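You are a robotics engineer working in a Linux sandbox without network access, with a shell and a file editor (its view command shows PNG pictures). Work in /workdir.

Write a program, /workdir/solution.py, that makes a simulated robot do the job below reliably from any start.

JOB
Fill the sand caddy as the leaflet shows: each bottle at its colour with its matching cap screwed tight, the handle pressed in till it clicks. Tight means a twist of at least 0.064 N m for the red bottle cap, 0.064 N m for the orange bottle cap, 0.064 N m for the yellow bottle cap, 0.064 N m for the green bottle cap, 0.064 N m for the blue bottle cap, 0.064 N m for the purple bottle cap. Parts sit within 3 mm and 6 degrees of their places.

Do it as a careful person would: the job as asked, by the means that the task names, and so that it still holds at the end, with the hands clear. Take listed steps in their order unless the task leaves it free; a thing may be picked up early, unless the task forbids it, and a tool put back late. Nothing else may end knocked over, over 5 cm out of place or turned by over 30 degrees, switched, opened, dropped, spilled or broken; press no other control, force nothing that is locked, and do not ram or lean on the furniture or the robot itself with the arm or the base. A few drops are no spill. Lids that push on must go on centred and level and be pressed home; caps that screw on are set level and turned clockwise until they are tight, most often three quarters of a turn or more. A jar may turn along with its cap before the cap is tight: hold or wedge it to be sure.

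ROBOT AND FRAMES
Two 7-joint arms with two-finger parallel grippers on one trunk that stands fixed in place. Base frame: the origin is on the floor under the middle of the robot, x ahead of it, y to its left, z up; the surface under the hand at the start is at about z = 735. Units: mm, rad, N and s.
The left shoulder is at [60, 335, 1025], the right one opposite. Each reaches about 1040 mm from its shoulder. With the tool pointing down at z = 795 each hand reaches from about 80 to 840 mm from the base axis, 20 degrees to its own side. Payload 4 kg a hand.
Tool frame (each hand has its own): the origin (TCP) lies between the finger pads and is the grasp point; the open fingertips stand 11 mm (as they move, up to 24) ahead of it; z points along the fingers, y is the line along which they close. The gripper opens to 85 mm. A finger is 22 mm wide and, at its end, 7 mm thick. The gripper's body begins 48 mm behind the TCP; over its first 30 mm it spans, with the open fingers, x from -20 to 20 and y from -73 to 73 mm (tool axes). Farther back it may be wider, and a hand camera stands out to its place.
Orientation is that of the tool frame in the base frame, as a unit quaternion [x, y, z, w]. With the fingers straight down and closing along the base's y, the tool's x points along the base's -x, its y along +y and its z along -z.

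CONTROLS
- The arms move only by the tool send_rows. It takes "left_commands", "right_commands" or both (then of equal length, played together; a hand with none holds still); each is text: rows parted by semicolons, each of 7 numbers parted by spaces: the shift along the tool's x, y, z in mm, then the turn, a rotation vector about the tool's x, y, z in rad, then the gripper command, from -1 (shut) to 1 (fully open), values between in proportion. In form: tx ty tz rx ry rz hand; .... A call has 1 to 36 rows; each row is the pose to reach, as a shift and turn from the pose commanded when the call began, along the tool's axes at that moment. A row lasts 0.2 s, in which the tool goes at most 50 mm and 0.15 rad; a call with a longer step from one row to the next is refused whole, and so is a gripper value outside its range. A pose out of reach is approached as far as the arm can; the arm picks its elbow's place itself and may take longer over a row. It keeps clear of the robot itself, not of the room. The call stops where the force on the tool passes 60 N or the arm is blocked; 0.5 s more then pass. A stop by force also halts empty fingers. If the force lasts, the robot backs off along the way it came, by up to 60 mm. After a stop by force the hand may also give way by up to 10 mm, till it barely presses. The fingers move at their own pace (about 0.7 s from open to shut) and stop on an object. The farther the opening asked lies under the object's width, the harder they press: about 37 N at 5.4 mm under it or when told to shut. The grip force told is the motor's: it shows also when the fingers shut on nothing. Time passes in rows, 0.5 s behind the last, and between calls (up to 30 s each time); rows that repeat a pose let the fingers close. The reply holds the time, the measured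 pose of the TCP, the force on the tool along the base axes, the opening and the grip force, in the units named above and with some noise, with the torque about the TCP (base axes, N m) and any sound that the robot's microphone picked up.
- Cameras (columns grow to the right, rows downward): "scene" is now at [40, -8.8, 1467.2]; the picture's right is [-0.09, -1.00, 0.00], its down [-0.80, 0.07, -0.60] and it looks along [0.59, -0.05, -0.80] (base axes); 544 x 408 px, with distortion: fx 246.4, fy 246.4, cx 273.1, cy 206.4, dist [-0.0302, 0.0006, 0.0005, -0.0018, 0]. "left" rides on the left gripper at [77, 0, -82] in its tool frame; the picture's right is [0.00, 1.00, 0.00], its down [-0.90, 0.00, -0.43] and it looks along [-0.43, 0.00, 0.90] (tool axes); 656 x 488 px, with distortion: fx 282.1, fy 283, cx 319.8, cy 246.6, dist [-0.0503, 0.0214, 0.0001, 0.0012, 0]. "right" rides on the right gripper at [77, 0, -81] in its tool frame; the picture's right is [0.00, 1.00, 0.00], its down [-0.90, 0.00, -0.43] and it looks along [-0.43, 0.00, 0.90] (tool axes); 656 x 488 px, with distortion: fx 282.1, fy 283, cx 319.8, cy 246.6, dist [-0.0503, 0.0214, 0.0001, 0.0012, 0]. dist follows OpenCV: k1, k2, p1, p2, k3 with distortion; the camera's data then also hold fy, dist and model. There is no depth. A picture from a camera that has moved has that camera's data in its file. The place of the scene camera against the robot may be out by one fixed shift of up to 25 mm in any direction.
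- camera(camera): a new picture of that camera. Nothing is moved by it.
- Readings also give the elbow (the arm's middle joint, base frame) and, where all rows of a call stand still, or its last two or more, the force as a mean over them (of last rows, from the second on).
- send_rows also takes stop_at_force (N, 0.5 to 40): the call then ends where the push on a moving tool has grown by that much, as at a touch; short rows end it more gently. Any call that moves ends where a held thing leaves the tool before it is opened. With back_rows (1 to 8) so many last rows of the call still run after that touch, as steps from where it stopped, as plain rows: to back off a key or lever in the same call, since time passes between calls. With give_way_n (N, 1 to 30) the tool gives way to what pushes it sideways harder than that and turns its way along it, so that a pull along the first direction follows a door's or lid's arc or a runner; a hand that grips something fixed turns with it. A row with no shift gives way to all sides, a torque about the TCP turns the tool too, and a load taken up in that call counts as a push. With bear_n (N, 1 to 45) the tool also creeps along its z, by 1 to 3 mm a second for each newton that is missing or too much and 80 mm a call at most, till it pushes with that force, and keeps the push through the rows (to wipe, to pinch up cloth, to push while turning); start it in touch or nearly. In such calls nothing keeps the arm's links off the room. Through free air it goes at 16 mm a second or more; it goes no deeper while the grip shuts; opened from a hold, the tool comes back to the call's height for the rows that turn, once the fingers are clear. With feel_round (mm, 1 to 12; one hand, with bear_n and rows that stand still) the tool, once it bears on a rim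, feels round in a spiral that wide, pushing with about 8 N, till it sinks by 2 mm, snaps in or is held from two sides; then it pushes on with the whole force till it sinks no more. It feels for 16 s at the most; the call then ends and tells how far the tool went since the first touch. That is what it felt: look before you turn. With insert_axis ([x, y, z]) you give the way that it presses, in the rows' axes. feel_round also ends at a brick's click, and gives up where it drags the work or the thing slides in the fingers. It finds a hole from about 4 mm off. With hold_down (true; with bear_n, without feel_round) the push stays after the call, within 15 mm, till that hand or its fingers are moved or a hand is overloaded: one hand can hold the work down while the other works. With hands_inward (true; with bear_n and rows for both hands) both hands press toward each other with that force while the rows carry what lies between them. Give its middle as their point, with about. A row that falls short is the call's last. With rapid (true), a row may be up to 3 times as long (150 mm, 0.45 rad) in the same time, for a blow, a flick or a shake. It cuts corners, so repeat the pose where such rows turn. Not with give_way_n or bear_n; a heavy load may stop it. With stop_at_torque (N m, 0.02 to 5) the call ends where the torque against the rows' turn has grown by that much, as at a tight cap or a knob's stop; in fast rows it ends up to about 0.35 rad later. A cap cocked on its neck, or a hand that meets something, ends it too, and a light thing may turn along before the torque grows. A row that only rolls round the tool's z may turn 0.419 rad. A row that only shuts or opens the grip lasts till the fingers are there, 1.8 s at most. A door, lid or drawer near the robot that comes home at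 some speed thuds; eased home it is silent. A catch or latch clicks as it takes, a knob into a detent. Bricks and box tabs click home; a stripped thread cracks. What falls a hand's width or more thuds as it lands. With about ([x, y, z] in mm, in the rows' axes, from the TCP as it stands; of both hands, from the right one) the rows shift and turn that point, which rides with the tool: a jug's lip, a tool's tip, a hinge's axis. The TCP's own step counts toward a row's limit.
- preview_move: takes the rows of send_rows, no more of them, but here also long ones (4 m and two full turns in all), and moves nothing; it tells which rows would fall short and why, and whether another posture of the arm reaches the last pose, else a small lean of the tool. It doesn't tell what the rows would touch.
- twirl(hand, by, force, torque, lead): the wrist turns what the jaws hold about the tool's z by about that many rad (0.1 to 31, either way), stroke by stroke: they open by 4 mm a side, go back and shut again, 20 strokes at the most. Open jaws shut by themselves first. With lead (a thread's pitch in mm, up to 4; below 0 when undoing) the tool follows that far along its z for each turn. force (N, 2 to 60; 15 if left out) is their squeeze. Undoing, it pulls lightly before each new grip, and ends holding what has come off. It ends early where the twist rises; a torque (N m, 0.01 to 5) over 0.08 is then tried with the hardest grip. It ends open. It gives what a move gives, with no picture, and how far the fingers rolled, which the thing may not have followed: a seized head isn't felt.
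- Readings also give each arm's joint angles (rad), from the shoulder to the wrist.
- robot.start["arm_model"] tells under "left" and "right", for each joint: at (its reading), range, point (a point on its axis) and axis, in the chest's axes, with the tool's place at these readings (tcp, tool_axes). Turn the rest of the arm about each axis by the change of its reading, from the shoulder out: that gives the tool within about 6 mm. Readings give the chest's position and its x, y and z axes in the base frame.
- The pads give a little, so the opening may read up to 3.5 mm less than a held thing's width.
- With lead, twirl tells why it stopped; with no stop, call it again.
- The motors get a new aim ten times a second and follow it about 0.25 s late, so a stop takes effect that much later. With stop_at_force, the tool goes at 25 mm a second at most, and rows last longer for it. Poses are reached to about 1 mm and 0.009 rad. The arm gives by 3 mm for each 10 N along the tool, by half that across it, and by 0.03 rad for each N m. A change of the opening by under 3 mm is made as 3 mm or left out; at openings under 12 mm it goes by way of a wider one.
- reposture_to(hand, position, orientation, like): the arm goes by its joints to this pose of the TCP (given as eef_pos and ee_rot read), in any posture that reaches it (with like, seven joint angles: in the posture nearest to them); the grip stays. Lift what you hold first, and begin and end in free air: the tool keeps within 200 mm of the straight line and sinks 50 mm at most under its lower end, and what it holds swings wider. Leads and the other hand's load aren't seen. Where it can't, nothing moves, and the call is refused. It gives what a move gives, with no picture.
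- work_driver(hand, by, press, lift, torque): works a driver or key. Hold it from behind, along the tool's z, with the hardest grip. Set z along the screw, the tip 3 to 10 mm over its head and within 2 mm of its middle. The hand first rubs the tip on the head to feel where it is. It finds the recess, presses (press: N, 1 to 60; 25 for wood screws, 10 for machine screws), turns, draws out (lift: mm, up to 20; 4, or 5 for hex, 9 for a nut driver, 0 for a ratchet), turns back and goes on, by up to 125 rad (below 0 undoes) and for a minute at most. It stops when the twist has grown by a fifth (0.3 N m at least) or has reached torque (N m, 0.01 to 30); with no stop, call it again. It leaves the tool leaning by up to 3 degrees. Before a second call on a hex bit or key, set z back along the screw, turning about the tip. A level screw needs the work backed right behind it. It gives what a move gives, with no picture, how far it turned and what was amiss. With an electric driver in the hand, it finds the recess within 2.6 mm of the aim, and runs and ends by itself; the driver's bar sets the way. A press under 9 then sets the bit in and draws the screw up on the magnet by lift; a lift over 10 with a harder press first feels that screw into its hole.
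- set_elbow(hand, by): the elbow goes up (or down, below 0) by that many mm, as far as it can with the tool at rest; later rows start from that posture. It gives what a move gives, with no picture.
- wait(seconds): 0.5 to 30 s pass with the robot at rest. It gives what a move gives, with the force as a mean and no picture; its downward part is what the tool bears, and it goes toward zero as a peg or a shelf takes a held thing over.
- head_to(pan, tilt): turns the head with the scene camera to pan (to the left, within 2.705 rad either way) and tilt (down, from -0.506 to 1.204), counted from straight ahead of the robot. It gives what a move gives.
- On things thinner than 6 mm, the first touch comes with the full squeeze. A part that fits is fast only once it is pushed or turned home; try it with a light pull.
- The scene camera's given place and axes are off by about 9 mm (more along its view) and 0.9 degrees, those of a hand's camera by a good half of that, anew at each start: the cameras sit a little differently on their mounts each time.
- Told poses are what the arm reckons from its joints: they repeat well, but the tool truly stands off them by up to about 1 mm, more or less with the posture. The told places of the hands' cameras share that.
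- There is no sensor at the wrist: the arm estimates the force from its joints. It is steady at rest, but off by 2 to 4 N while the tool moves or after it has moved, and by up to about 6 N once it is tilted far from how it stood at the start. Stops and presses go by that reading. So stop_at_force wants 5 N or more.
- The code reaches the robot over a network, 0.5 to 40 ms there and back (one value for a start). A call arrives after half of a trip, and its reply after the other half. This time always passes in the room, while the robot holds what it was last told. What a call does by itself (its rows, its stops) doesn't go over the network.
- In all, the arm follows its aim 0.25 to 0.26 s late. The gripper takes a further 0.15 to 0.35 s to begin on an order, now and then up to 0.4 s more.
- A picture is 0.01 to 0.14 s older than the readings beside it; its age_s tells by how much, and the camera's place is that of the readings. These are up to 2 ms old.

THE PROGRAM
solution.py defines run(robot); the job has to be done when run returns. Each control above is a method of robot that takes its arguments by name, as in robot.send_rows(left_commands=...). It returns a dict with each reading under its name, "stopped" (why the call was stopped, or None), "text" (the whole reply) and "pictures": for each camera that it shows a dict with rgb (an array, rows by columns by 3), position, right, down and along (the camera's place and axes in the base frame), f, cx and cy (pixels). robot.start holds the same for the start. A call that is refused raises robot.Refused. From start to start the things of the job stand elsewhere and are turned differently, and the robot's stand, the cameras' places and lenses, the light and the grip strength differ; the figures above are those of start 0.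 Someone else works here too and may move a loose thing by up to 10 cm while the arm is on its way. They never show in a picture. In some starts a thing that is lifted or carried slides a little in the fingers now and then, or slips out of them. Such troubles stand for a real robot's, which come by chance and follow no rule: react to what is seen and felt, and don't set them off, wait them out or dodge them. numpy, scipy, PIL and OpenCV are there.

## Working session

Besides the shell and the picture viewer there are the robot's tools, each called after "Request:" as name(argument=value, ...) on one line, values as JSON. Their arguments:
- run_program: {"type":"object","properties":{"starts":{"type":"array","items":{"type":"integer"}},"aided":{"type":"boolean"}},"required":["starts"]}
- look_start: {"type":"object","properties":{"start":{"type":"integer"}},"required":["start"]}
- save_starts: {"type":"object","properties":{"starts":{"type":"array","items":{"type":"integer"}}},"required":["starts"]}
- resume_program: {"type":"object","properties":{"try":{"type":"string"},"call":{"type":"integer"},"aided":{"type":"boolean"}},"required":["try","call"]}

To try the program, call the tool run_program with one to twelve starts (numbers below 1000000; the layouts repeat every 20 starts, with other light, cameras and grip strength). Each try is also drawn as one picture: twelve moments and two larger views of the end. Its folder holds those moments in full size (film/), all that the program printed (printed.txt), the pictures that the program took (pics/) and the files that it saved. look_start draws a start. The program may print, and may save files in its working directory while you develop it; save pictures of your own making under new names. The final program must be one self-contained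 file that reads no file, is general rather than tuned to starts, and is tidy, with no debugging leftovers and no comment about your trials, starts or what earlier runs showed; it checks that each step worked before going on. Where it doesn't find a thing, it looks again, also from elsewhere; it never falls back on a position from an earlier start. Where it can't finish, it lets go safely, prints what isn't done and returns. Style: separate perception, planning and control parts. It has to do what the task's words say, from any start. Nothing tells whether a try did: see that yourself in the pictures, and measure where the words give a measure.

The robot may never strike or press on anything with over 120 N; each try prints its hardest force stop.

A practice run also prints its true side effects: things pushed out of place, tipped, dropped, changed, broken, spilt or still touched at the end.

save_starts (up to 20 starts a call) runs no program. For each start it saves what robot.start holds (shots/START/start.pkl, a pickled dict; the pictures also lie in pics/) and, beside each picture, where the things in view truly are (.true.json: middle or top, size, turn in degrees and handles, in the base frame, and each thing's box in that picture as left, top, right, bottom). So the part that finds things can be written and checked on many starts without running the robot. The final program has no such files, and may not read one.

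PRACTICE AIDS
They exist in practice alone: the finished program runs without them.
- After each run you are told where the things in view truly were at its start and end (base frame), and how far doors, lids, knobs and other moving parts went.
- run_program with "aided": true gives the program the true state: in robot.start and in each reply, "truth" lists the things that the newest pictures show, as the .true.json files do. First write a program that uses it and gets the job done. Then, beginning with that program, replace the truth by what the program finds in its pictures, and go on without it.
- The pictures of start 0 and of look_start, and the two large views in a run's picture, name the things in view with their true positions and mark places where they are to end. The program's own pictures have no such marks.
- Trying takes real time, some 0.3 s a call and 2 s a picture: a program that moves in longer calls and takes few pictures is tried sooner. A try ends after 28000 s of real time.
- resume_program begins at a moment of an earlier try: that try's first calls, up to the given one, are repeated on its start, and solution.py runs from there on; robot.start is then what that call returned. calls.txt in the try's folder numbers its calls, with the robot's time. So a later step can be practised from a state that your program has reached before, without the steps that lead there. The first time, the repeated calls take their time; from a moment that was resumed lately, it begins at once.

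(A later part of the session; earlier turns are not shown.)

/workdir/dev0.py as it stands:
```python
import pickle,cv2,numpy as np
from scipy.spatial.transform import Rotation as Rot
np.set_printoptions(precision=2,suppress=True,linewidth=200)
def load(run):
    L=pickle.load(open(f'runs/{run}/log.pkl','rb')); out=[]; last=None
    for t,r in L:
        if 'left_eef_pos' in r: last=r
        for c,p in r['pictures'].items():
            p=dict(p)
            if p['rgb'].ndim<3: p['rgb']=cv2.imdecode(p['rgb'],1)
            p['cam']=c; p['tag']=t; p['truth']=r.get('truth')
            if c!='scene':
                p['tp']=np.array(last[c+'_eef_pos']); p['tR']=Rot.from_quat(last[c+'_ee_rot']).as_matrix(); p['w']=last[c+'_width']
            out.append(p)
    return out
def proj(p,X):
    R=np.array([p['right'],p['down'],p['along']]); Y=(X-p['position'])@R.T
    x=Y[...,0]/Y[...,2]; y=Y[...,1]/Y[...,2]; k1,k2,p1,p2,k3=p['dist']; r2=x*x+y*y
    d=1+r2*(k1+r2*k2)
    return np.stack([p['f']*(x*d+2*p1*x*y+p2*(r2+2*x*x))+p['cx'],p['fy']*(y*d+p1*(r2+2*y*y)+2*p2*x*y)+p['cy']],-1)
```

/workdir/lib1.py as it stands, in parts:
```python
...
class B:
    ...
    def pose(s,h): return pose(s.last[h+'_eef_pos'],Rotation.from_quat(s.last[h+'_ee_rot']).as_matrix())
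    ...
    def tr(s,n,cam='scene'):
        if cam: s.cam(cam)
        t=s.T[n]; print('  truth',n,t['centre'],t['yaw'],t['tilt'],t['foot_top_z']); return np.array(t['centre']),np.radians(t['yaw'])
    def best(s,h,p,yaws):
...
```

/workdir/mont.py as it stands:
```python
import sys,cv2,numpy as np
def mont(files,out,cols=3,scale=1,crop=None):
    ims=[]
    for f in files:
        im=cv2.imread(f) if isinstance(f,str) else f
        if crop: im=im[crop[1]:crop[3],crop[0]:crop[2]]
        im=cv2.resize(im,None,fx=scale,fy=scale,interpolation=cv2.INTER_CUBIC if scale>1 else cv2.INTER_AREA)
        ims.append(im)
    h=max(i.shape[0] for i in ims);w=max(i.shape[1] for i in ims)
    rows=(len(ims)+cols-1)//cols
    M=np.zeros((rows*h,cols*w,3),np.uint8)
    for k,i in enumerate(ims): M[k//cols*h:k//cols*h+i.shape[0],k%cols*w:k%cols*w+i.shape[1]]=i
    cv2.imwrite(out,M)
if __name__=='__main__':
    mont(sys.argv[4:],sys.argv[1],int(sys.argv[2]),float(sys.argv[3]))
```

Request:
run_program(starts=[1,14,17,19], aided=true)

```text
start 1: the program ran to its end; ended at 71 s after 45 calls; force stops 0; side effects: none; picture: runs/009_start1/film.png
truly, at the start (base frame, mm): sand caddy middle [715.0, -48.0, 749.0], turned 81.0 degrees; red sand bottle middle [803.0, 206.0, 782.0], turned -5.0 degrees; orange sand bottle middle [604.0, 176.0, 782.0], turned -162.0 degrees; yellow sand bottle middle [695.0, 207.0, 782.0], turned -90.0 degrees; green sand bottle middle [750.0, 102.0, 782.0], turned -2.0 degrees; blue sand bottle middle [621.0, 239.0, 782.0], turned 150.0 degrees; purple sand bottle middle [695.0, 123.0, 782.0], turned -90.0 degrees; white sand funnel middle [745.0, -250.0, 776.0], turned -5.0 degrees; pink sand spoon middle [770.0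, -300.0, 797.0], turned -90.0 degrees; teal sand brush middle [770.0, -340.0, 799.0], turned -90.0 degrees; red bottle cap middle [615.0, -320.0, 753.0], turned -90.0 degrees; orange bottle cap middle [684.0, -399.0, 753.0], turned 11.0 degrees; yellow bottle cap middle [681.0, -254.0, 753.0], turned -90.0 degrees; green bottle cap middle [601.0, -254.0, 753.0], turned 135.0 degrees; blue bottle cap middle [615.0, -386.0, 753.0], turned -90.0 degrees; purple bottle cap middle [681.0, -320.0, 753.0], turned -90.0 degrees
truly, at the end (base frame, mm): sand caddy middle [715.0, -48.0, 749.0], turned 81.0 degrees; red sand bottle middle [803.0, 206.0, 782.0], turned -5.0 degrees; orange sand bottle middle [604.0, 176.0, 782.0], turned -162.0 degrees; yellow sand bottle middle [695.0, 207.0, 782.0], turned -90.0 degrees; green sand bottle middle [750.0, 102.0, 782.0], turned -2.0 degrees; blue sand bottle middle [621.0, 239.0, 782.0], turned 150.0 degrees; purple sand bottle middle [695.0, 123.0, 782.0], turned -90.0 degrees; white sand funnel middle [745.0, -250.0, 776.0], turned -5.0 degrees; pink sand spoon middle [770.0, -300.0, 797.0], turned -90.0 degrees; teal sand brush middle [770.0, -340.0, 799.0], turned -90.0 degrees; red bottle cap middle [615.0, -320.0, 753.0], turned -90.0 degrees; orange bottle cap middle [684.0, -399.0, 753.0], turned 11.0 degrees; yellow bottle cap middle [681.0, -254.0, 753.0], turned -90.0 degrees; green bottle cap middle [601.0, -254.0, 753.0], turned 135.0 degrees; blue bottle cap middle [615.0, -386.0, 753.0], turned -90.0 degrees; purple bottle cap middle [681.0, -320.0, 753.0], turned -90.0 degrees

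start 14: the program ran to its end; ended at 75 s after 45 calls; force stops 0; side effects: none; picture: runs/009_start14/film.png
truly, at the start (base frame, mm): sand caddy middle [576.0, -138.0, 749.0], turned -94.0 degrees; red sand bottle middle [650.0, 165.0, 782.0], turned 87.0 degrees; orange sand bottle middle [515.0, 55.0, 782.0], turned -123.0 degrees; yellow sand bottle middle [595.0, 157.0, 782.0], turned -90.0 degrees; green sand bottle middle [636.0, -5.0, 762.0], turned 175.0 degrees; blue sand bottle middle [491.0, 175.0, 782.0], turned 17.0 degrees; purple sand bottle middle [595.0, 73.0, 782.0], turned -90.0 degrees; white sand funnel middle [670.0, -295.0, 779.0], turned -90.0 degrees; pink sand spoon middle [670.0, -350.0, 797.0], turned -90.0 degrees; teal sand brush middle [670.0, -390.0, 799.0], turned -90.0 degrees; red bottle cap middle [515.0, -370.0, 753.0], turned -90.0 degrees; orange bottle cap middle [613.0, -453.0, 753.0], turned -70.0 degrees; yellow bottle cap middle [581.0, -304.0, 753.0], turned -90.0 degrees; green bottle cap middle [506.0, -276.0, 753.0], turned -99.0 degrees; blue bottle cap middle [537.0, -469.0, 753.0], turned -103.0 degrees; purple bottle cap middle [564.0, -384.0, 753.0], turned -35.0 degrees
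truly, at the end (base frame, mm): sand caddy middle [576.0, -138.0, 749.0], turned -94.0 degrees; red sand bottle middle [650.0, 165.0, 782.0], turned 87.0 degrees; orange sand bottle middle [515.0, 55.0, 782.0], turned -123.0 degrees; yellow sand bottle middle [595.0, 157.0, 782.0], turned -90.0 degrees; green sand bottle middle [636.0, -5.0, 762.0], turned 175.0 degrees; blue sand bottle middle [491.0, 175.0, 782.0], turned 17.0 degrees; purple sand bottle middle [595.0, 73.0, 782.0], turned -90.0 degrees; white sand funnel middle [670.0, -295.0, 779.0], turned -90.0 degrees; pink sand spoon middle [670.0, -350.0, 797.0], turned -90.0 degrees; teal sand brush middle [670.0, -390.0, 799.0], turned -90.0 degrees; red bottle cap middle [515.0, -370.0, 753.0], turned -90.0 degrees; orange bottle cap middle [613.0, -453.0, 753.0], turned -70.0 degrees; yellow bottle cap middle [581.0, -304.0, 753.0], turned -90.0 degrees; green bottle cap middle [506.0, -276.0, 753.0], turned -99.0 degrees; blue bottle cap middle [537.0, -469.0, 753.0], turned -103.0 degrees; purple bottle cap middle [564.0, -384.0, 753.0], turned -35.0 degrees

start 17: the program ran to its end; ended at 73 s after 45 calls; force stops 0; side effects: none; picture: runs/009_start17/film.png
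truly, at the start (base frame, mm): sand caddy middle [640.0, 17.0, 749.0], turned -89.0 degrees; red sand bottle middle [692.0, 347.0, 782.0], turned 42.0 degrees; orange sand bottle middle [579.0, 200.0, 782.0], turned 132.0 degrees; yellow sand bottle middle [662.0, 288.0, 782.0], turned -1.0 degrees; green sand bottle middle [703.0, 204.0, 782.0], turned -111.0 degrees; blue sand bottle middle [607.0, 324.0, 782.0], turned 44.0 degrees; purple sand bottle middle [646.0, 196.0, 782.0], turned -88.0 degrees; white sand funnel middle [774.0, -151.0, 752.0], turned -80.0 degrees; pink sand spoon middle [720.0, -200.0, 797.0], turned -90.0 degrees; teal sand brush middle [720.0, -240.0, 799.0], turned -90.0 degrees; red bottle cap middle [537.0, -203.0, 753.0], turned -153.0 degrees; orange bottle cap middle [659.0, -301.0, 753.0], turned -89.0 degrees; yellow bottle cap middle [631.0, -154.0, 753.0], turned -90.0 degrees; green bottle cap middle [572.0, -123.0, 753.0], turned -18.0 degrees; blue bottle cap middle [565.0, -286.0, 753.0], turned -90.0 degrees; purple bottle cap middle [631.0, -220.0, 753.0], turned -90.0 degrees
truly, at the end (base frame, mm): sand caddy middle [640.0, 17.0, 749.0], turned -89.0 degrees; red sand bottle middle [692.0, 347.0, 782.0], turned 42.0 degrees; orange sand bottle middle [579.0, 200.0, 782.0], turned 132.0 degrees; yellow sand bottle middle [662.0, 288.0, 782.0], turned -1.0 degrees; green sand bottle middle [703.0, 204.0, 782.0], turned -111.0 degrees; blue sand bottle middle [607.0, 324.0, 782.0], turned 44.0 degrees; purple sand bottle middle [646.0, 196.0, 782.0], turned -88.0 degrees; white sand funnel middle [774.0, -151.0, 752.0], turned -80.0 degrees; pink sand spoon middle [720.0, -200.0, 797.0], turned -90.0 degrees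; teal sand brush middle [720.0, -240.0, 799.0], turned -90.0 degrees; red bottle cap middle [537.0, -203.0, 753.0], turned -153.0 degrees; orange bottle cap middle [659.0, -301.0, 753.0], turned -89.0 degrees; yellow bottle cap middle [631.0, -154.0, 753.0], turned -90.0 degrees; green bottle cap middle [572.0, -123.0, 753.0], turned -18.0 degrees; blue bottle cap middle [565.0, -286.0, 753.0], turned -90.0 degrees; purple bottle cap middle [631.0, -220.0, 753.0], turned -90.0 degrees

start 19: the program ran to its end; ended at 77 s after 45 calls; force stops 0; side effects: none; picture: runs/009_start19/film.png
truly, at the start (base frame, mm): sand caddy middle [534.0, -28.0, 749.0], turned -105.0 degrees; red sand bottle middle [673.0, 257.0, 782.0], turned -90.0 degrees; orange sand bottle middle [517.0, 173.0, 782.0], turned -90.0 degrees; yellow sand bottle middle [582.0, 283.0, 782.0], turned -33.0 degrees; green sand bottle middle [650.0, 176.0, 782.0], turned -93.0 degrees; blue sand bottle middle [489.0, 232.0, 782.0], turned -51.0 degrees; purple sand bottle middle [579.0, 214.0, 782.0], turned 171.0 degrees; white sand funnel middle [722.0, -218.0, 752.0], turned -47.0 degrees; pink sand spoon middle [670.0, -250.0, 797.0], turned -90.0 degrees; teal sand brush middle [670.0, -290.0, 799.0], turned -90.0 degrees; red bottle cap middle [515.0, -270.0, 753.0], turned -90.0 degrees; orange bottle cap middle [593.0, -349.0, 753.0], turned 134.0 degrees; yellow bottle cap middle [606.0, -226.0, 753.0], turned -112.0 degrees; green bottle cap middle [515.0, -204.0, 753.0], turned -90.0 degrees; blue bottle cap middle [515.0, -336.0, 753.0], turned -90.0 degrees; purple bottle cap middle [607.0, -289.0, 753.0], turned -25.0 degrees
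truly, at the end (base frame, mm): sand caddy middle [534.0, -28.0, 749.0], turned -105.0 degrees; red sand bottle middle [673.0, 257.0, 782.0], turned -90.0 degrees; orange sand bottle middle [517.0, 173.0, 782.0], turned -90.0 degrees; yellow sand bottle middle [582.0, 283.0, 782.0], turned -33.0 degrees; green sand bottle middle [650.0, 176.0, 782.0], turned -93.0 degrees; blue sand bottle middle [489.0, 232.0, 782.0], turned -51.0 degrees; purple sand bottle middle [579.0, 214.0, 782.0], turned 171.0 degrees; white sand funnel middle [722.0, -218.0, 752.0], turned -47.0 degrees; pink sand spoon middle [670.0, -250.0, 797.0], turned -90.0 degrees; teal sand brush middle [670.0, -290.0, 799.0], turned -90.0 degrees; red bottle cap middle [515.0, -270.0, 753.0], turned -90.0 degrees; orange bottle cap middle [593.0, -349.0, 753.0], turned 134.0 degrees; yellow bottle cap middle [606.0, -226.0, 753.0], turned -112.0 degrees; green bottle cap middle [515.0, -204.0, 753.0], turned -90.0 degrees; blue bottle cap middle [515.0, -336.0, 753.0], turned -90.0 degrees; purple bottle cap middle [607.0, -289.0, 753.0], turned -25.0 degrees
```

```bash
ls -ld --time-style=full-iso /workdir/runs/009*/solution.py /workdir/runs/009*/log.pkl
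```

```text
-rw-r--r-- 1 agent agent 9065957 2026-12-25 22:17:21.868845405 +0000 /workdir/runs/009_start1/log.pkl
-rw-r--r-- 1 agent agent   15823 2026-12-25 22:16:22.290441581 +0000 /workdir/runs/009_start1/solution.py
-rw-r--r-- 1 agent agent 8636282 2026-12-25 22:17:21.924845403 +0000 /workdir/runs/009_start14/log.pkl
-rw-r--r-- 1 agent agent   15823 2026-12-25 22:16:20.198460504 +0000 /workdir/runs/009_start14/solution.py
-rw-r--r-- 1 agent agent 9005592 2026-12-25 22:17:25.520845241 +0000 /workdir/runs/009_start17/log.pkl
-rw-r--r-- 1 agent agent   15823 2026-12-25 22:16:23.087615149 +0000 /workdir/runs/009_start17/solution.py
-rw-r--r-- 1 agent agent 9296561 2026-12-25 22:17:24.000845310 +0000 /workdir/runs/009_start19/log.pkl
-rw-r--r-- 1 agent agent   15823 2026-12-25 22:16:20.295623186 +0000 /workdir/runs/009_start19/solution.py
```

Request:
run_program(starts=[22,23,25,26,28,29,31,32,33,35,38,20], aided=true)

```text
start 22: the program ran to its end; ended at 72 s after 45 calls; force stops 0; side effects: none; picture: runs/010_start22/film.png
truly, at the start (base frame, mm): sand caddy middle [595.0, -27.0, 749.0], turned -81.0 degrees; red sand bottle middle [661.0, 226.0, 782.0], turned 1.0 degrees; orange sand bottle middle [502.0, 134.0, 782.0], turned 94.0 degrees; yellow sand bottle middle [595.0, 257.0, 782.0], turned -90.0 degrees; green sand bottle middle [711.0, 77.0, 752.0], turned 129.0 degrees; blue sand bottle middle [511.0, 292.0, 782.0], turned 81.0 degrees; purple sand bottle middle [566.0, 162.0, 782.0], turned 154.0 degrees; white sand funnel middle [695.0, -190.0, 776.0], turned -70.0 degrees; pink sand spoon middle [670.0, -250.0, 797.0], turned -90.0 degrees; teal sand brush middle [670.0, -290.0, 799.0], turned -90.0 degrees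; red bottle cap middle [515.0, -270.0, 753.0], turned -90.0 degrees; orange bottle cap middle [567.0, -320.0, 753.0], turned 65.0 degrees; yellow bottle cap middle [619.0, -201.0, 753.0], turned -19.0 degrees; green bottle cap middle [525.0, -179.0, 753.0], turned 169.0 degrees; blue bottle cap middle [515.0, -336.0, 753.0], turned -90.0 degrees; purple bottle cap middle [609.0, -261.0, 753.0], turned 54.0 degrees
truly, at the end (base frame, mm): sand caddy middle [595.0, -27.0, 749.0], turned -81.0 degrees; red sand bottle middle [661.0, 226.0, 782.0], turned 1.0 degrees; orange sand bottle middle [502.0, 134.0, 782.0], turned 94.0 degrees; yellow sand bottle middle [595.0, 257.0, 782.0], turned -90.0 degrees; green sand bottle middle [711.0, 77.0, 752.0], turned 129.0 degrees; blue sand bottle middle [511.0, 292.0, 782.0], turned 81.0 degrees; purple sand bottle middle [566.0, 162.0, 782.0], turned 154.0 degrees; white sand funnel middle [695.0, -190.0, 776.0], turned -70.0 degrees; pink sand spoon middle [670.0, -250.0, 797.0], turned -90.0 degrees; teal sand brush middle [670.0, -290.0, 799.0], turned -90.0 degrees; red bottle cap middle [515.0, -270.0, 753.0], turned -90.0 degrees; orange bottle cap middle [567.0, -320.0, 753.0], turned 65.0 degrees; yellow bottle cap middle [619.0, -201.0, 753.0], turned -19.0 degrees; green bottle cap middle [525.0, -179.0, 753.0], turned 169.0 degrees; blue bottle cap middle [515.0, -336.0, 753.0], turned -90.0 degrees; purple bottle cap middle [609.0, -261.0, 753.0], turned 54.0 degrees

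start 23: the program ran to its end; ended at 73 s after 45 calls; force stops 0; side effects: none; picture: runs/010_start23/film.png
truly, at the start (base frame, mm): sand caddy middle [646.0, -117.0, 749.0], turned 89.0 degrees; red sand bottle middle [791.0, 181.0, 782.0], turned 121.0 degrees; orange sand bottle middle [646.0, 82.0, 782.0], turned -83.0 degrees; yellow sand bottle middle [694.0, 178.0, 782.0], turned -87.0 degrees; green sand bottle middle [784.0, 101.0, 782.0], turned -31.0 degrees; blue sand bottle middle [586.0, 158.0, 782.0], turned -60.0 degrees; purple sand bottle middle [694.0, 72.0, 782.0], turned -84.0 degrees; white sand funnel middle [738.0, -300.0, 776.0], turned 72.0 degrees; pink sand spoon middle [770.0, -350.0, 797.0], turned -90.0 degrees; teal sand brush middle [770.0, -390.0, 799.0], turned -90.0 degrees; red bottle cap middle [615.0, -370.0, 753.0], turned -90.0 degrees; orange bottle cap middle [682.0, -419.0, 753.0], turned -93.0 degrees; yellow bottle cap middle [678.0, -282.0, 753.0], turned 89.0 degrees; green bottle cap middle [587.0, -313.0, 753.0], turned -67.0 degrees; blue bottle cap middle [617.0, -424.0, 753.0], turned 138.0 degrees; purple bottle cap middle [681.0, -370.0, 753.0], turned -90.0 degrees
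truly, at the end (base frame, mm): sand caddy middle [646.0, -117.0, 749.0], turned 89.0 degrees; red sand bottle middle [791.0, 181.0, 782.0], turned 121.0 degrees; orange sand bottle middle [646.0, 82.0, 782.0], turned -83.0 degrees; yellow sand bottle middle [694.0, 178.0, 782.0], turned -87.0 degrees; green sand bottle middle [784.0, 101.0, 782.0], turned -31.0 degrees; blue sand bottle middle [586.0, 158.0, 782.0], turned -60.0 degrees; purple sand bottle middle [694.0, 72.0, 782.0], turned -84.0 degrees; white sand funnel middle [738.0, -300.0, 776.0], turned 72.0 degrees; pink sand spoon middle [770.0, -350.0, 797.0], turned -90.0 degrees; teal sand brush middle [770.0, -390.0, 799.0], turned -90.0 degrees; red bottle cap middle [615.0, -370.0, 753.0], turned -90.0 degrees; orange bottle cap middle [682.0, -419.0, 753.0], turned -93.0 degrees; yellow bottle cap middle [678.0, -282.0, 753.0], turned 89.0 degrees; green bottle cap middle [587.0, -313.0, 753.0], turned -67.0 degrees; blue bottle cap middle [617.0, -424.0, 753.0], turned 138.0 degrees; purple bottle cap middle [681.0, -370.0, 753.0], turned -90.0 degrees

start 25: the program ran to its end; ended at 71 s after 45 calls; force stops 0; side effects: none; picture: runs/010_start25/film.png
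truly, at the start (base frame, mm): sand caddy middle [600.0, 31.0, 749.0], turned -99.0 degrees; red sand bottle middle [712.0, 330.0, 782.0], turned -156.0 degrees; orange sand bottle middle [551.0, 243.0, 782.0], turned -18.0 degrees; yellow sand bottle middle [652.0, 346.0, 782.0], turned 92.0 degrees; green sand bottle middle [755.0, 248.0, 782.0], turned -171.0 degrees; blue sand bottle middle [576.0, 401.0, 752.0], turned -9.0 degrees; purple sand bottle middle [665.0, 194.0, 782.0], turned 45.0 degrees; white sand funnel middle [720.0, -145.0, 779.0], turned -90.0 degrees; pink sand spoon middle [720.0, -200.0, 797.0], turned -90.0 degrees; teal sand brush middle [720.0, -240.0, 799.0], turned -90.0 degrees; red bottle cap middle [565.0, -220.0, 753.0], turned -90.0 degrees; orange bottle cap middle [631.0, -286.0, 753.0], turned -90.0 degrees; yellow bottle cap middle [637.0, -136.0, 753.0], turned 13.0 degrees; green bottle cap middle [551.0, -150.0, 753.0], turned 147.0 degrees; blue bottle cap middle [565.0, -286.0, 753.0], turned -90.0 degrees; purple bottle cap middle [667.0, -203.0, 753.0], turned 23.0 degrees
truly, at the end (base frame, mm): sand caddy middle [600.0, 31.0, 749.0], turned -99.0 degrees; red sand bottle middle [712.0, 330.0, 782.0], turned -156.0 degrees; orange sand bottle middle [551.0, 243.0, 782.0], turned -18.0 degrees; yellow sand bottle middle [652.0, 346.0, 782.0], turned 92.0 degrees; green sand bottle middle [755.0, 248.0, 782.0], turned -171.0 degrees; blue sand bottle middle [576.0, 401.0, 752.0], turned -9.0 degrees; purple sand bottle middle [665.0, 194.0, 782.0], turned 45.0 degrees; white sand funnel middle [720.0, -145.0, 779.0], turned -90.0 degrees; pink sand spoon middle [720.0, -200.0, 797.0], turned -90.0 degrees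; teal sand brush middle [720.0, -240.0, 799.0], turned -90.0 degrees; red bottle cap middle [565.0, -220.0, 753.0], turned -90.0 degrees; orange bottle cap middle [631.0, -286.0, 753.0], turned -90.0 degrees; yellow bottle cap middle [637.0, -136.0, 753.0], turned 13.0 degrees; green bottle cap middle [551.0, -150.0, 753.0], turned 147.0 degrees; blue bottle cap middle [565.0, -286.0, 753.0], turned -90.0 degrees; purple bottle cap middle [667.0, -203.0, 753.0], turned 23.0 degrees

start 26: the program ran to its end; ended at 74 s after 45 calls; force stops 0; side effects: none; picture: runs/010_start26/film.png
truly, at the start (base frame, mm): sand caddy middle [648.0, 36.0, 749.0], turned -161.0 degrees; red sand bottle middle [716.0, 327.0, 782.0], turned -171.0 degrees; orange sand bottle middle [595.0, 244.0, 782.0], turned 94.0 degrees; yellow sand bottle middle [649.0, 281.0, 782.0], turned 127.0 degrees; green sand bottle middle [751.0, 190.0, 782.0], turned 6.0 degrees; blue sand bottle middle [545.0, 346.0, 782.0], turned -1.0 degrees; purple sand bottle middle [645.0, 223.0, 782.0], turned -90.0 degrees; white sand funnel middle [740.0, -151.0, 776.0], turned 86.0 degrees; pink sand spoon middle [720.0, -200.0, 797.0], turned -90.0 degrees; teal sand brush middle [720.0, -240.0, 799.0], turned -90.0 degrees; red bottle cap middle [549.0, -198.0, 753.0], turned -6.0 degrees; orange bottle cap middle [631.0, -286.0, 753.0], turned -90.0 degrees; yellow bottle cap middle [631.0, -154.0, 753.0], turned -90.0 degrees; green bottle cap middle [565.0, -154.0, 753.0], turned -90.0 degrees; blue bottle cap middle [565.0, -286.0, 753.0], turned -90.0 degrees; purple bottle cap middle [612.0, -196.0, 753.0], turned -179.0 degrees
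truly, at the end (base frame, mm): sand caddy middle [648.0, 36.0, 749.0], turned -161.0 degrees; red sand bottle middle [716.0, 327.0, 782.0], turned -171.0 degrees; orange sand bottle middle [595.0, 244.0, 782.0], turned 94.0 degrees; yellow sand bottle middle [649.0, 281.0, 782.0], turned 127.0 degrees; green sand bottle middle [751.0, 190.0, 782.0], turned 6.0 degrees; blue sand bottle middle [545.0, 346.0, 782.0], turned -1.0 degrees; purple sand bottle middle [645.0, 223.0, 782.0], turned -90.0 degrees; white sand funnel middle [740.0, -151.0, 776.0], turned 86.0 degrees; pink sand spoon middle [720.0, -200.0, 797.0], turned -90.0 degrees; teal sand brush middle [720.0, -240.0, 799.0], turned -90.0 degrees; red bottle cap middle [549.0, -198.0, 753.0], turned -6.0 degrees; orange bottle cap middle [631.0, -286.0, 753.0], turned -90.0 degrees; yellow bottle cap middle [631.0, -154.0, 753.0], turned -90.0 degrees; green bottle cap middle [565.0, -154.0, 753.0], turned -90.0 degrees; blue bottle cap middle [565.0, -286.0, 753.0], turned -90.0 degrees; purple bottle cap middle [612.0, -196.0, 753.0], turned -179.0 degrees

start 28: the program ran to its end; ended at 69 s after 45 calls; force stops 0; side effects: none; picture: runs/010_start28/film.png
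truly, at the start (base frame, mm): sand caddy middle [605.0, -33.0, 749.0], turned -4.0 degrees; red sand bottle middle [695.0, 245.0, 782.0], turned 51.0 degrees; orange sand bottle middle [541.0, 183.0, 782.0], turned -118.0 degrees; yellow sand bottle middle [621.0, 260.0, 782.0], turned -176.0 degrees; green sand bottle middle [690.0, 157.0, 782.0], turned 5.0 degrees; blue sand bottle middle [543.0, 259.0, 782.0], turned 73.0 degrees; purple sand bottle middle [621.0, 189.0, 782.0], turned 7.0 degrees; white sand funnel middle [670.0, -195.0, 779.0], turned -90.0 degrees; pink sand spoon middle [670.0, -250.0, 797.0], turned -90.0 degrees; teal sand brush middle [670.0, -290.0, 799.0], turned -90.0 degrees; red bottle cap middle [533.0, -273.0, 753.0], turned -148.0 degrees; orange bottle cap middle [581.0, -336.0, 753.0], turned -90.0 degrees; yellow bottle cap middle [607.0, -207.0, 753.0], turned -23.0 degrees; green bottle cap middle [508.0, -211.0, 753.0], turned 1.0 degrees; blue bottle cap middle [529.0, -360.0, 753.0], turned -67.0 degrees; purple bottle cap middle [581.0, -270.0, 753.0], turned -90.0 degrees
truly, at the end (base frame, mm): sand caddy middle [605.0, -33.0, 749.0], turned -4.0 degrees; red sand bottle middle [695.0, 245.0, 782.0], turned 51.0 degrees; orange sand bottle middle [541.0, 183.0, 782.0], turned -118.0 degrees; yellow sand bottle middle [621.0, 260.0, 782.0], turned -176.0 degrees; green sand bottle middle [690.0, 157.0, 782.0], turned 5.0 degrees; blue sand bottle middle [543.0, 259.0, 782.0], turned 73.0 degrees; purple sand bottle middle [621.0, 189.0, 782.0], turned 7.0 degrees; white sand funnel middle [670.0, -195.0, 779.0], turned -90.0 degrees; pink sand spoon middle [670.0, -250.0, 797.0], turned -90.0 degrees; teal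 sand brush middle [670.0, -290.0, 799.0], turned -90.0 degrees; red bottle cap middle [533.0, -273.0, 753.0], turned -148.0 degrees; orange bottle cap middle [581.0, -336.0, 753.0], turned -90.0 degrees; yellow bottle cap middle [607.0, -207.0, 753.0], turned -23.0 degrees; green bottle cap middle [508.0, -211.0, 753.0], turned 1.0 degrees; blue bottle cap middle [529.0, -360.0, 753.0], turned -67.0 degrees; purple bottle cap middle [581.0, -270.0, 753.0], turned -90.0 degrees

start 29: the program ran to its end; ended at 73 s after 45 calls; force stops 0; side effects: none; picture: runs/010_start29/film.png
truly, at the start (base frame, mm): sand caddy middle [611.0, 38.0, 749.0], turned -160.0 degrees; red sand bottle middle [670.0, 333.0, 782.0], turned -32.0 degrees; orange sand bottle middle [485.0, 257.0, 782.0], turned 73.0 degrees; yellow sand bottle middle [589.0, 347.0, 782.0], turned 92.0 degrees; green sand bottle middle [669.0, 247.0, 782.0], turned 176.0 degrees; blue sand bottle middle [493.0, 349.0, 782.0], turned -1.0 degrees; purple sand bottle middle [582.0, 230.0, 782.0], turned -95.0 degrees; white sand funnel middle [625.0, -146.0, 776.0], turned -65.0 degrees; pink sand spoon middle [670.0, -200.0, 797.0], turned -90.0 degrees; teal sand brush middle [670.0, -240.0, 799.0], turned -90.0 degrees; red bottle cap middle [515.0, -220.0, 753.0], turned -90.0 degrees; orange bottle cap middle [605.0, -290.0, 753.0], turned -135.0 degrees; yellow bottle cap middle [625.0, -205.0, 753.0], turned -10.0 degrees; green bottle cap middle [515.0, -144.0, 753.0], turned -44.0 degrees; blue bottle cap middle [551.0, -303.0, 753.0], turned -163.0 degrees; purple bottle cap middle [581.0, -220.0, 753.0], turned -90.0 degrees
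truly, at the end (base frame, mm): sand caddy middle [611.0, 38.0, 749.0], turned -160.0 degrees; red sand bottle middle [670.0, 333.0, 782.0], turned -32.0 degrees; orange sand bottle middle [485.0, 257.0, 782.0], turned 73.0 degrees; yellow sand bottle middle [589.0, 347.0, 782.0], turned 92.0 degrees; green sand bottle middle [669.0, 247.0, 782.0], turned 176.0 degrees; blue sand bottle middle [493.0, 349.0, 782.0], turned -1.0 degrees; purple sand bottle middle [582.0, 230.0, 782.0], turned -95.0 degrees; white sand funnel middle [625.0, -146.0, 776.0], turned -65.0 degrees; pink sand spoon middle [670.0, -200.0, 797.0], turned -90.0 degrees; teal sand brush middle [670.0, -240.0, 799.0], turned -90.0 degrees; red bottle cap middle [515.0, -220.0, 753.0], turned -90.0 degrees; orange bottle cap middle [605.0, -290.0, 753.0], turned -135.0 degrees; yellow bottle cap middle [625.0, -205.0, 753.0], turned -10.0 degrees; green bottle cap middle [515.0, -144.0, 753.0], turned -44.0 degrees; blue bottle cap middle [551.0, -303.0, 753.0], turned -163.0 degrees; purple bottle cap middle [581.0, -220.0, 753.0], turned -90.0 degrees

start 31: the program ran to its end; ended at 73 s after 45 calls; force stops 0; side effects: none; picture: runs/010_start31/film.png
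truly, at the start (base frame, mm): sand caddy middle [715.0, -134.0, 749.0], turned -102.0 degrees; red sand bottle middle [782.0, 189.0, 782.0], turned 139.0 degrees; orange sand bottle middle [583.0, 101.0, 782.0], turned -105.0 degrees; yellow sand bottle middle [724.0, 164.0, 782.0], turned 176.0 degrees; green sand bottle middle [755.0, 105.0, 782.0], turned -153.0 degrees; blue sand bottle middle [634.0, 144.0, 782.0], turned 99.0 degrees; purple sand bottle middle [678.0, 71.0, 782.0], turned -96.0 degrees; white sand funnel middle [747.0, -297.0, 776.0], turned -117.0 degrees; pink sand spoon middle [770.0, -350.0, 797.0], turned -90.0 degrees; teal sand brush middle [770.0, -390.0, 799.0], turned -90.0 degrees; red bottle cap middle [615.0, -370.0, 753.0], turned -90.0 degrees; orange bottle cap middle [681.0, -436.0, 753.0], turned -90.0 degrees; yellow bottle cap middle [681.0, -304.0, 753.0], turned -90.0 degrees; green bottle cap middle [595.0, -285.0, 753.0], turned -138.0 degrees; blue bottle cap middle [634.0, -435.0, 753.0], turned -159.0 degrees; purple bottle cap middle [681.0, -370.0, 753.0], turned -90.0 degrees
truly, at the end (base frame, mm): sand caddy middle [715.0, -134.0, 749.0], turned -102.0 degrees; red sand bottle middle [782.0, 189.0, 782.0], turned 139.0 degrees; orange sand bottle middle [583.0, 101.0, 782.0], turned -105.0 degrees; yellow sand bottle middle [724.0, 164.0, 782.0], turned 176.0 degrees; green sand bottle middle [755.0, 105.0, 782.0], turned -153.0 degrees; blue sand bottle middle [634.0, 144.0, 782.0], turned 99.0 degrees; purple sand bottle middle [678.0, 71.0, 782.0], turned -96.0 degrees; white sand funnel middle [747.0, -297.0, 776.0], turned -117.0 degrees; pink sand spoon middle [770.0, -350.0, 797.0], turned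 -90.0 degrees; teal sand brush middle [770.0, -390.0, 799.0], turned -90.0 degrees; red bottle cap middle [615.0, -370.0, 753.0], turned -90.0 degrees; orange bottle cap middle [681.0, -436.0, 753.0], turned -90.0 degrees; yellow bottle cap middle [681.0, -304.0, 753.0], turned -90.0 degrees; green bottle cap middle [595.0, -285.0, 753.0], turned -138.0 degrees; blue bottle cap middle [634.0, -435.0, 753.0], turned -159.0 degrees; purple bottle cap middle [681.0, -370.0, 753.0], turned -90.0 degrees

start 32: the program ran to its end; ended at 69 s after 45 calls; force stops 0; side effects: none; picture: runs/010_start32/film.png
truly, at the start (base frame, mm): sand caddy middle [584.0, -20.0, 749.0], turned 114.0 degrees; red sand bottle middle [676.0, 263.0, 782.0], turned -90.0 degrees; orange sand bottle middle [500.0, 202.0, 782.0], turned 145.0 degrees; yellow sand bottle middle [598.0, 263.0, 782.0], turned -90.0 degrees; green sand bottle middle [676.0, 202.0, 782.0], turned 118.0 degrees; blue sand bottle middle [538.0, 286.0, 782.0], turned 35.0 degrees; purple sand bottle middle [570.0, 208.0, 782.0], turned -67.0 degrees; white sand funnel middle [670.0, -195.0, 779.0], turned -90.0 degrees; pink sand spoon middle [670.0, -250.0, 797.0], turned -90.0 degrees; teal sand brush middle [670.0, -290.0, 799.0], turned -90.0 degrees; red bottle cap middle [522.0, -251.0, 753.0], turned -68.0 degrees; orange bottle cap middle [619.0, -330.0, 753.0], turned -83.0 degrees; yellow bottle cap middle [599.0, -214.0, 753.0], turned 116.0 degrees; green bottle cap middle [514.0, -190.0, 753.0], turned 32.0 degrees; blue bottle cap middle [515.0, -336.0, 753.0], turned -90.0 degrees; purple bottle cap middle [623.0, -276.0, 753.0], turned -101.0 degrees
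truly, at the end (base frame, mm): sand caddy middle [584.0, -20.0, 749.0], turned 114.0 degrees; red sand bottle middle [676.0, 263.0, 782.0], turned -90.0 degrees; orange sand bottle middle [500.0, 202.0, 782.0], turned 145.0 degrees; yellow sand bottle middle [598.0, 263.0, 782.0], turned -90.0 degrees; green sand bottle middle [676.0, 202.0, 782.0], turned 118.0 degrees; blue sand bottle middle [538.0, 286.0, 782.0], turned 35.0 degrees; purple sand bottle middle [570.0, 208.0, 782.0], turned -67.0 degrees; white sand funnel middle [670.0, -195.0, 779.0], turned -90.0 degrees; pink sand spoon middle [670.0, -250.0, 797.0], turned -90.0 degrees; teal sand brush middle [670.0, -290.0, 799.0], turned -90.0 degrees; red bottle cap middle [522.0, -251.0, 753.0], turned -68.0 degrees; orange bottle cap middle [619.0, -330.0, 753.0], turned -83.0 degrees; yellow bottle cap middle [599.0, -214.0, 753.0], turned 116.0 degrees; green bottle cap middle [514.0, -190.0, 753.0], turned 32.0 degrees; blue bottle cap middle [515.0, -336.0, 753.0], turned -90.0 degrees; purple bottle cap middle [623.0, -276.0, 753.0], turned -101.0 degrees

start 33: the program ran to its end; ended at 70 s after 45 calls; force stops 0; side effects: none; picture: runs/010_start33/film.png
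truly, at the start (base frame, mm): sand caddy middle [552.0, -5.0, 749.0], turned 13.0 degrees; red sand bottle middle [706.0, 257.0, 782.0], turned -62.0 degrees; orange sand bottle middle [517.0, 173.0, 782.0], turned -90.0 degrees; yellow sand bottle middle [616.0, 263.0, 782.0], turned -25.0 degrees; green sand bottle middle [635.0, 177.0, 782.0], turned 143.0 degrees; blue sand bottle middle [560.0, 351.0, 752.0], turned 158.0 degrees; purple sand bottle middle [572.0, 199.0, 782.0], turned -57.0 degrees; white sand funnel middle [670.0, -195.0, 779.0], turned -90.0 degrees; pink sand spoon middle [670.0, -250.0, 797.0], turned -90.0 degrees; teal sand brush middle [670.0, -290.0, 799.0], turned -90.0 degrees; red bottle cap middle [508.0, -248.0, 753.0], turned -2.0 degrees; orange bottle cap middle [564.0, -363.0, 753.0], turned 17.0 degrees; yellow bottle cap middle [601.0, -216.0, 753.0], turned 15.0 degrees; green bottle cap middle [515.0, -204.0, 753.0], turned -90.0 degrees; blue bottle cap middle [515.0, -336.0, 753.0], turned -90.0 degrees; purple bottle cap middle [587.0, -262.0, 753.0], turned -4.0 degrees
truly, at the end (base frame, mm): sand caddy middle [552.0, -5.0, 749.0], turned 13.0 degrees; red sand bottle middle [706.0, 257.0, 782.0], turned -62.0 degrees; orange sand bottle middle [517.0, 173.0, 782.0], turned -90.0 degrees; yellow sand bottle middle [616.0, 263.0, 782.0], turned -25.0 degrees; green sand bottle middle [635.0, 177.0, 782.0], turned 143.0 degrees; blue sand bottle middle [560.0, 351.0, 752.0], turned 158.0 degrees; purple sand bottle middle [572.0, 199.0, 782.0], turned -57.0 degrees; white sand funnel middle [670.0, -195.0, 779.0], turned -90.0 degrees; pink sand spoon middle [670.0, -250.0, 797.0], turned -90.0 degrees; teal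 sand brush middle [670.0, -290.0, 799.0], turned -90.0 degrees; red bottle cap middle [508.0, -248.0, 753.0], turned -2.0 degrees; orange bottle cap middle [564.0, -363.0, 753.0], turned 17.0 degrees; yellow bottle cap middle [601.0, -216.0, 753.0], turned 15.0 degrees; green bottle cap middle [515.0, -204.0, 753.0], turned -90.0 degrees; blue bottle cap middle [515.0, -336.0, 753.0], turned -90.0 degrees; purple bottle cap middle [587.0, -262.0, 753.0], turned -4.0 degrees

start 35: the program ran to its end; ended at 77 s after 45 calls; force stops 0; side effects: none; picture: runs/010_start35/film.png
truly, at the start (base frame, mm): sand caddy middle [564.0, -69.0, 749.0], turned 28.0 degrees; red sand bottle middle [661.0, 196.0, 782.0], turned 56.0 degrees; orange sand bottle middle [513.0, 102.0, 782.0], turned 82.0 degrees; yellow sand bottle middle [630.0, 305.0, 752.0], turned 169.0 degrees; green sand bottle middle [702.0, 117.0, 782.0], turned 128.0 degrees; blue sand bottle middle [483.0, 244.0, 782.0], turned -100.0 degrees; purple sand bottle middle [563.0, 168.0, 782.0], turned -84.0 degrees; white sand funnel middle [700.0, -256.0, 776.0], turned 1.0 degrees; pink sand spoon middle [670.0, -300.0, 797.0], turned -90.0 degrees; teal sand brush middle [670.0, -340.0, 799.0], turned -90.0 degrees; red bottle cap middle [515.0, -320.0, 753.0], turned -90.0 degrees; orange bottle cap middle [621.0, -366.0, 753.0], turned 104.0 degrees; yellow bottle cap middle [602.0, -252.0, 753.0], turned -41.0 degrees; green bottle cap middle [515.0, -254.0, 753.0], turned -90.0 degrees; blue bottle cap middle [515.0, -386.0, 753.0], turned -90.0 degrees; purple bottle cap middle [588.0, -310.0, 753.0], turned 110.0 degrees
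truly, at the end (base frame, mm): sand caddy middle [564.0, -69.0, 749.0], turned 28.0 degrees; red sand bottle middle [661.0, 196.0, 782.0], turned 56.0 degrees; orange sand bottle middle [513.0, 102.0, 782.0], turned 82.0 degrees; yellow sand bottle middle [630.0, 305.0, 752.0], turned 169.0 degrees; green sand bottle middle [702.0, 117.0, 782.0], turned 128.0 degrees; blue sand bottle middle [483.0, 244.0, 782.0], turned -100.0 degrees; purple sand bottle middle [563.0, 168.0, 782.0], turned -84.0 degrees; white sand funnel middle [700.0, -256.0, 776.0], turned 1.0 degrees; pink sand spoon middle [670.0, -300.0, 797.0], turned -90.0 degrees; teal sand brush middle [670.0, -340.0, 799.0], turned -90.0 degrees; red bottle cap middle [515.0, -320.0, 753.0], turned -90.0 degrees; orange bottle cap middle [621.0, -366.0, 753.0], turned 104.0 degrees; yellow bottle cap middle [602.0, -252.0, 753.0], turned -41.0 degrees; green bottle cap middle [515.0, -254.0, 753.0], turned -90.0 degrees; blue bottle cap middle [515.0, -386.0, 753.0], turned -90.0 degrees; purple bottle cap middle [588.0, -310.0, 753.0], turned 110.0 degrees

start 38: the program ran to its end; ended at 75 s after 45 calls; force stops 0; side effects: none; picture: runs/010_start38/film.png
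truly, at the start (base frame, mm): sand caddy middle [673.0, -79.0, 749.0], turned 150.0 degrees; red sand bottle middle [756.0, 212.0, 782.0], turned 85.0 degrees; orange sand bottle middle [612.0, 149.0, 782.0], turned 45.0 degrees; yellow sand bottle middle [679.0, 216.0, 782.0], turned 0.0 degrees; green sand bottle middle [754.0, 126.0, 782.0], turned 145.0 degrees; blue sand bottle middle [602.0, 224.0, 782.0], turned 75.0 degrees; purple sand bottle middle [682.0, 122.0, 782.0], turned -78.0 degrees; white sand funnel middle [770.0, -245.0, 779.0], turned -90.0 degrees; pink sand spoon middle [770.0, -300.0, 797.0], turned -90.0 degrees; teal sand brush middle [770.0, -340.0, 799.0], turned -90.0 degrees; red bottle cap middle [615.0, -320.0, 753.0], turned -90.0 degrees; orange bottle cap middle [692.0, -412.0, 753.0], turned 112.0 degrees; yellow bottle cap middle [665.0, -233.0, 753.0], turned 54.0 degrees; green bottle cap middle [587.0, -232.0, 753.0], turned -2.0 degrees; blue bottle cap middle [615.0, -386.0, 753.0], turned -90.0 degrees; purple bottle cap middle [680.0, -362.0, 753.0], turned -89.0 degrees
truly, at the end (base frame, mm): sand caddy middle [673.0, -79.0, 749.0], turned 150.0 degrees; red sand bottle middle [756.0, 212.0, 782.0], turned 85.0 degrees; orange sand bottle middle [612.0, 149.0, 782.0], turned 45.0 degrees; yellow sand bottle middle [679.0, 216.0, 782.0], turned 0.0 degrees; green sand bottle middle [754.0, 126.0, 782.0], turned 145.0 degrees; blue sand bottle middle [602.0, 224.0, 782.0], turned 75.0 degrees; purple sand bottle middle [682.0, 122.0, 782.0], turned -78.0 degrees; white sand funnel middle [770.0, -245.0, 779.0], turned -90.0 degrees; pink sand spoon middle [770.0, -300.0, 797.0], turned -90.0 degrees; teal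 sand brush middle [770.0, -340.0, 799.0], turned -90.0 degrees; red bottle cap middle [615.0, -320.0, 753.0], turned -90.0 degrees; orange bottle cap middle [692.0, -412.0, 753.0], turned 112.0 degrees; yellow bottle cap middle [665.0, -233.0, 753.0], turned 54.0 degrees; green bottle cap middle [587.0, -232.0, 753.0], turned -2.0 degrees; blue bottle cap middle [615.0, -386.0, 753.0], turned -90.0 degrees; purple bottle cap middle [680.0, -362.0, 753.0], turned -89.0 degrees

start 20: the program ran to its end; ended at 80 s after 45 calls; force stops 0; side effects: none; picture: runs/010_start20/film.png
truly, at the start (base frame, mm): sand caddy middle [532.0, -5.0, 749.0], turned -3.0 degrees; red sand bottle middle [650.0, 264.0, 782.0], turned 33.0 degrees; orange sand bottle middle [517.0, 173.0, 782.0], turned -90.0 degrees; yellow sand bottle middle [572.0, 273.0, 782.0], turned -27.0 degrees; green sand bottle middle [696.0, 188.0, 782.0], turned -5.0 degrees; blue sand bottle middle [504.0, 284.0, 782.0], turned 14.0 degrees; purple sand bottle middle [595.0, 173.0, 782.0], turned -90.0 degrees; white sand funnel middle [641.0, -202.0, 776.0], turned 167.0 degrees; pink sand spoon middle [670.0, -250.0, 797.0], turned -90.0 degrees; teal sand brush middle [670.0, -290.0, 799.0], turned -90.0 degrees; red bottle cap middle [516.0, -247.0, 753.0], turned -86.0 degrees; orange bottle cap middle [581.0, -336.0, 753.0], turned -90.0 degrees; yellow bottle cap middle [536.0, -183.0, 753.0], turned -48.0 degrees; green bottle cap middle [483.0, -192.0, 753.0], turned 83.0 degrees; blue bottle cap middle [515.0, -336.0, 753.0], turned -90.0 degrees; purple bottle cap middle [581.0, -289.0, 753.0], turned 119.0 degrees
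truly, at the end (base frame, mm): sand caddy middle [532.0, -5.0, 749.0], turned -3.0 degrees; red sand bottle middle [650.0, 264.0, 782.0], turned 33.0 degrees; orange sand bottle middle [517.0, 173.0, 782.0], turned -90.0 degrees; yellow sand bottle middle [572.0, 273.0, 782.0], turned -27.0 degrees; green sand bottle middle [696.0, 188.0, 782.0], turned -5.0 degrees; blue sand bottle middle [504.0, 284.0, 782.0], turned 14.0 degrees; purple sand bottle middle [595.0, 173.0, 782.0], turned -90.0 degrees; white sand funnel middle [641.0, -202.0, 776.0], turned 167.0 degrees; pink sand spoon middle [670.0, -250.0, 797.0], turned -90.0 degrees; teal sand brush middle [670.0, -290.0, 799.0], turned -90.0 degrees; red bottle cap middle [516.0, -247.0, 753.0], turned -86.0 degrees; orange bottle cap middle [581.0, -336.0, 753.0], turned -90.0 degrees; yellow bottle cap middle [536.0, -183.0, 753.0], turned -48.0 degrees; green bottle cap middle [483.0, -192.0, 753.0], turned 83.0 degrees; blue bottle cap middle [515.0, -336.0, 753.0], turned -90.0 degrees; purple bottle cap middle [581.0, -289.0, 753.0], turned 119.0 degrees
```

```bash
cd /workdir; ls -d runs/*
```

```text
runs/002_start1
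runs/003_start0
runs/004_start0
runs/005_start0
runs/005_start2
runs/006_start0
runs/007_start0
runs/008_start0
runs/009_start1
runs/009_start14
runs/009_start17
runs/009_start19
runs/010_start20
runs/010_start22
runs/010_start23
runs/010_start25
runs/010_start26
runs/010_start28
runs/010_start29
runs/010_start31
runs/010_start32
runs/010_start33
runs/010_start35
runs/010_start38
```

```bash
cd /workdir; python3 - <<'E'
from dev0 import *
from mont import mont
import glob,os,json
runs=[os.path.basename(r) for r in sorted(glob.glob('runs/009*')+glob.glob('runs/010*'))]
ims=[];TR={}
for r in runs:
    V=load(r); T={}
    for p in V:
        for t in p['truth']: T[t['name']]=t
    TR[r]=T
    h=T.get('carrying handle'); print(r,h and (h['centre'],h['size'],h['yaw'],h['tilt'],h['foot_top_z']))
    p=[p for p in V if p['cam']=='right' and p['tag']=='cam survey'][1]
    im=p['rgb'][20:330,118:538,::-1].copy(); cv2.putText(im,r[9:],(5,20),0,0.7,(0,0,255),2); ims.append(im)
al={}
for T in TR.values():
    for n,t in T.items(): al.setdefault(n,t)
for n,t in al.items():
    if 'bottle' not in n or 'board' in n: print(n,t['centre'],t['size'],t['yaw'],t['tilt'],t['foot_top_z'])
pickle.dump(TR,open('TR.pkl','wb'))
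mont(ims,'v/a.png',4,1)
E
```

```text
009_start1 None
009_start14 None
009_start17 None
009_start19 None
010_start20 None
010_start22 None
010_start23 None
010_start25 None
010_start26 None
010_start28 None
010_start29 None
010_start31 None
010_start32 None
010_start33 None
010_start35 None
010_start38 None
sand caddy [715.0, -48.0, 749.0] [200.0, 162.0, 28.0] 81.0 0 [735.0, 763.0]
white sand funnel [745.0, -250.0, 776.0] [40.0, 40.0, 64.0] -5.0 0 [744.0, 808.0]
pink sand spoon [770.0, -300.0, 797.0] [18.0, 6.0, 101.0] -90.0 0 [747.0, 848.0]
teal sand brush [770.0, -340.0, 799.0] [11.0, 11.0, 104.0] -90.0 0 [747.0, 851.0]
```

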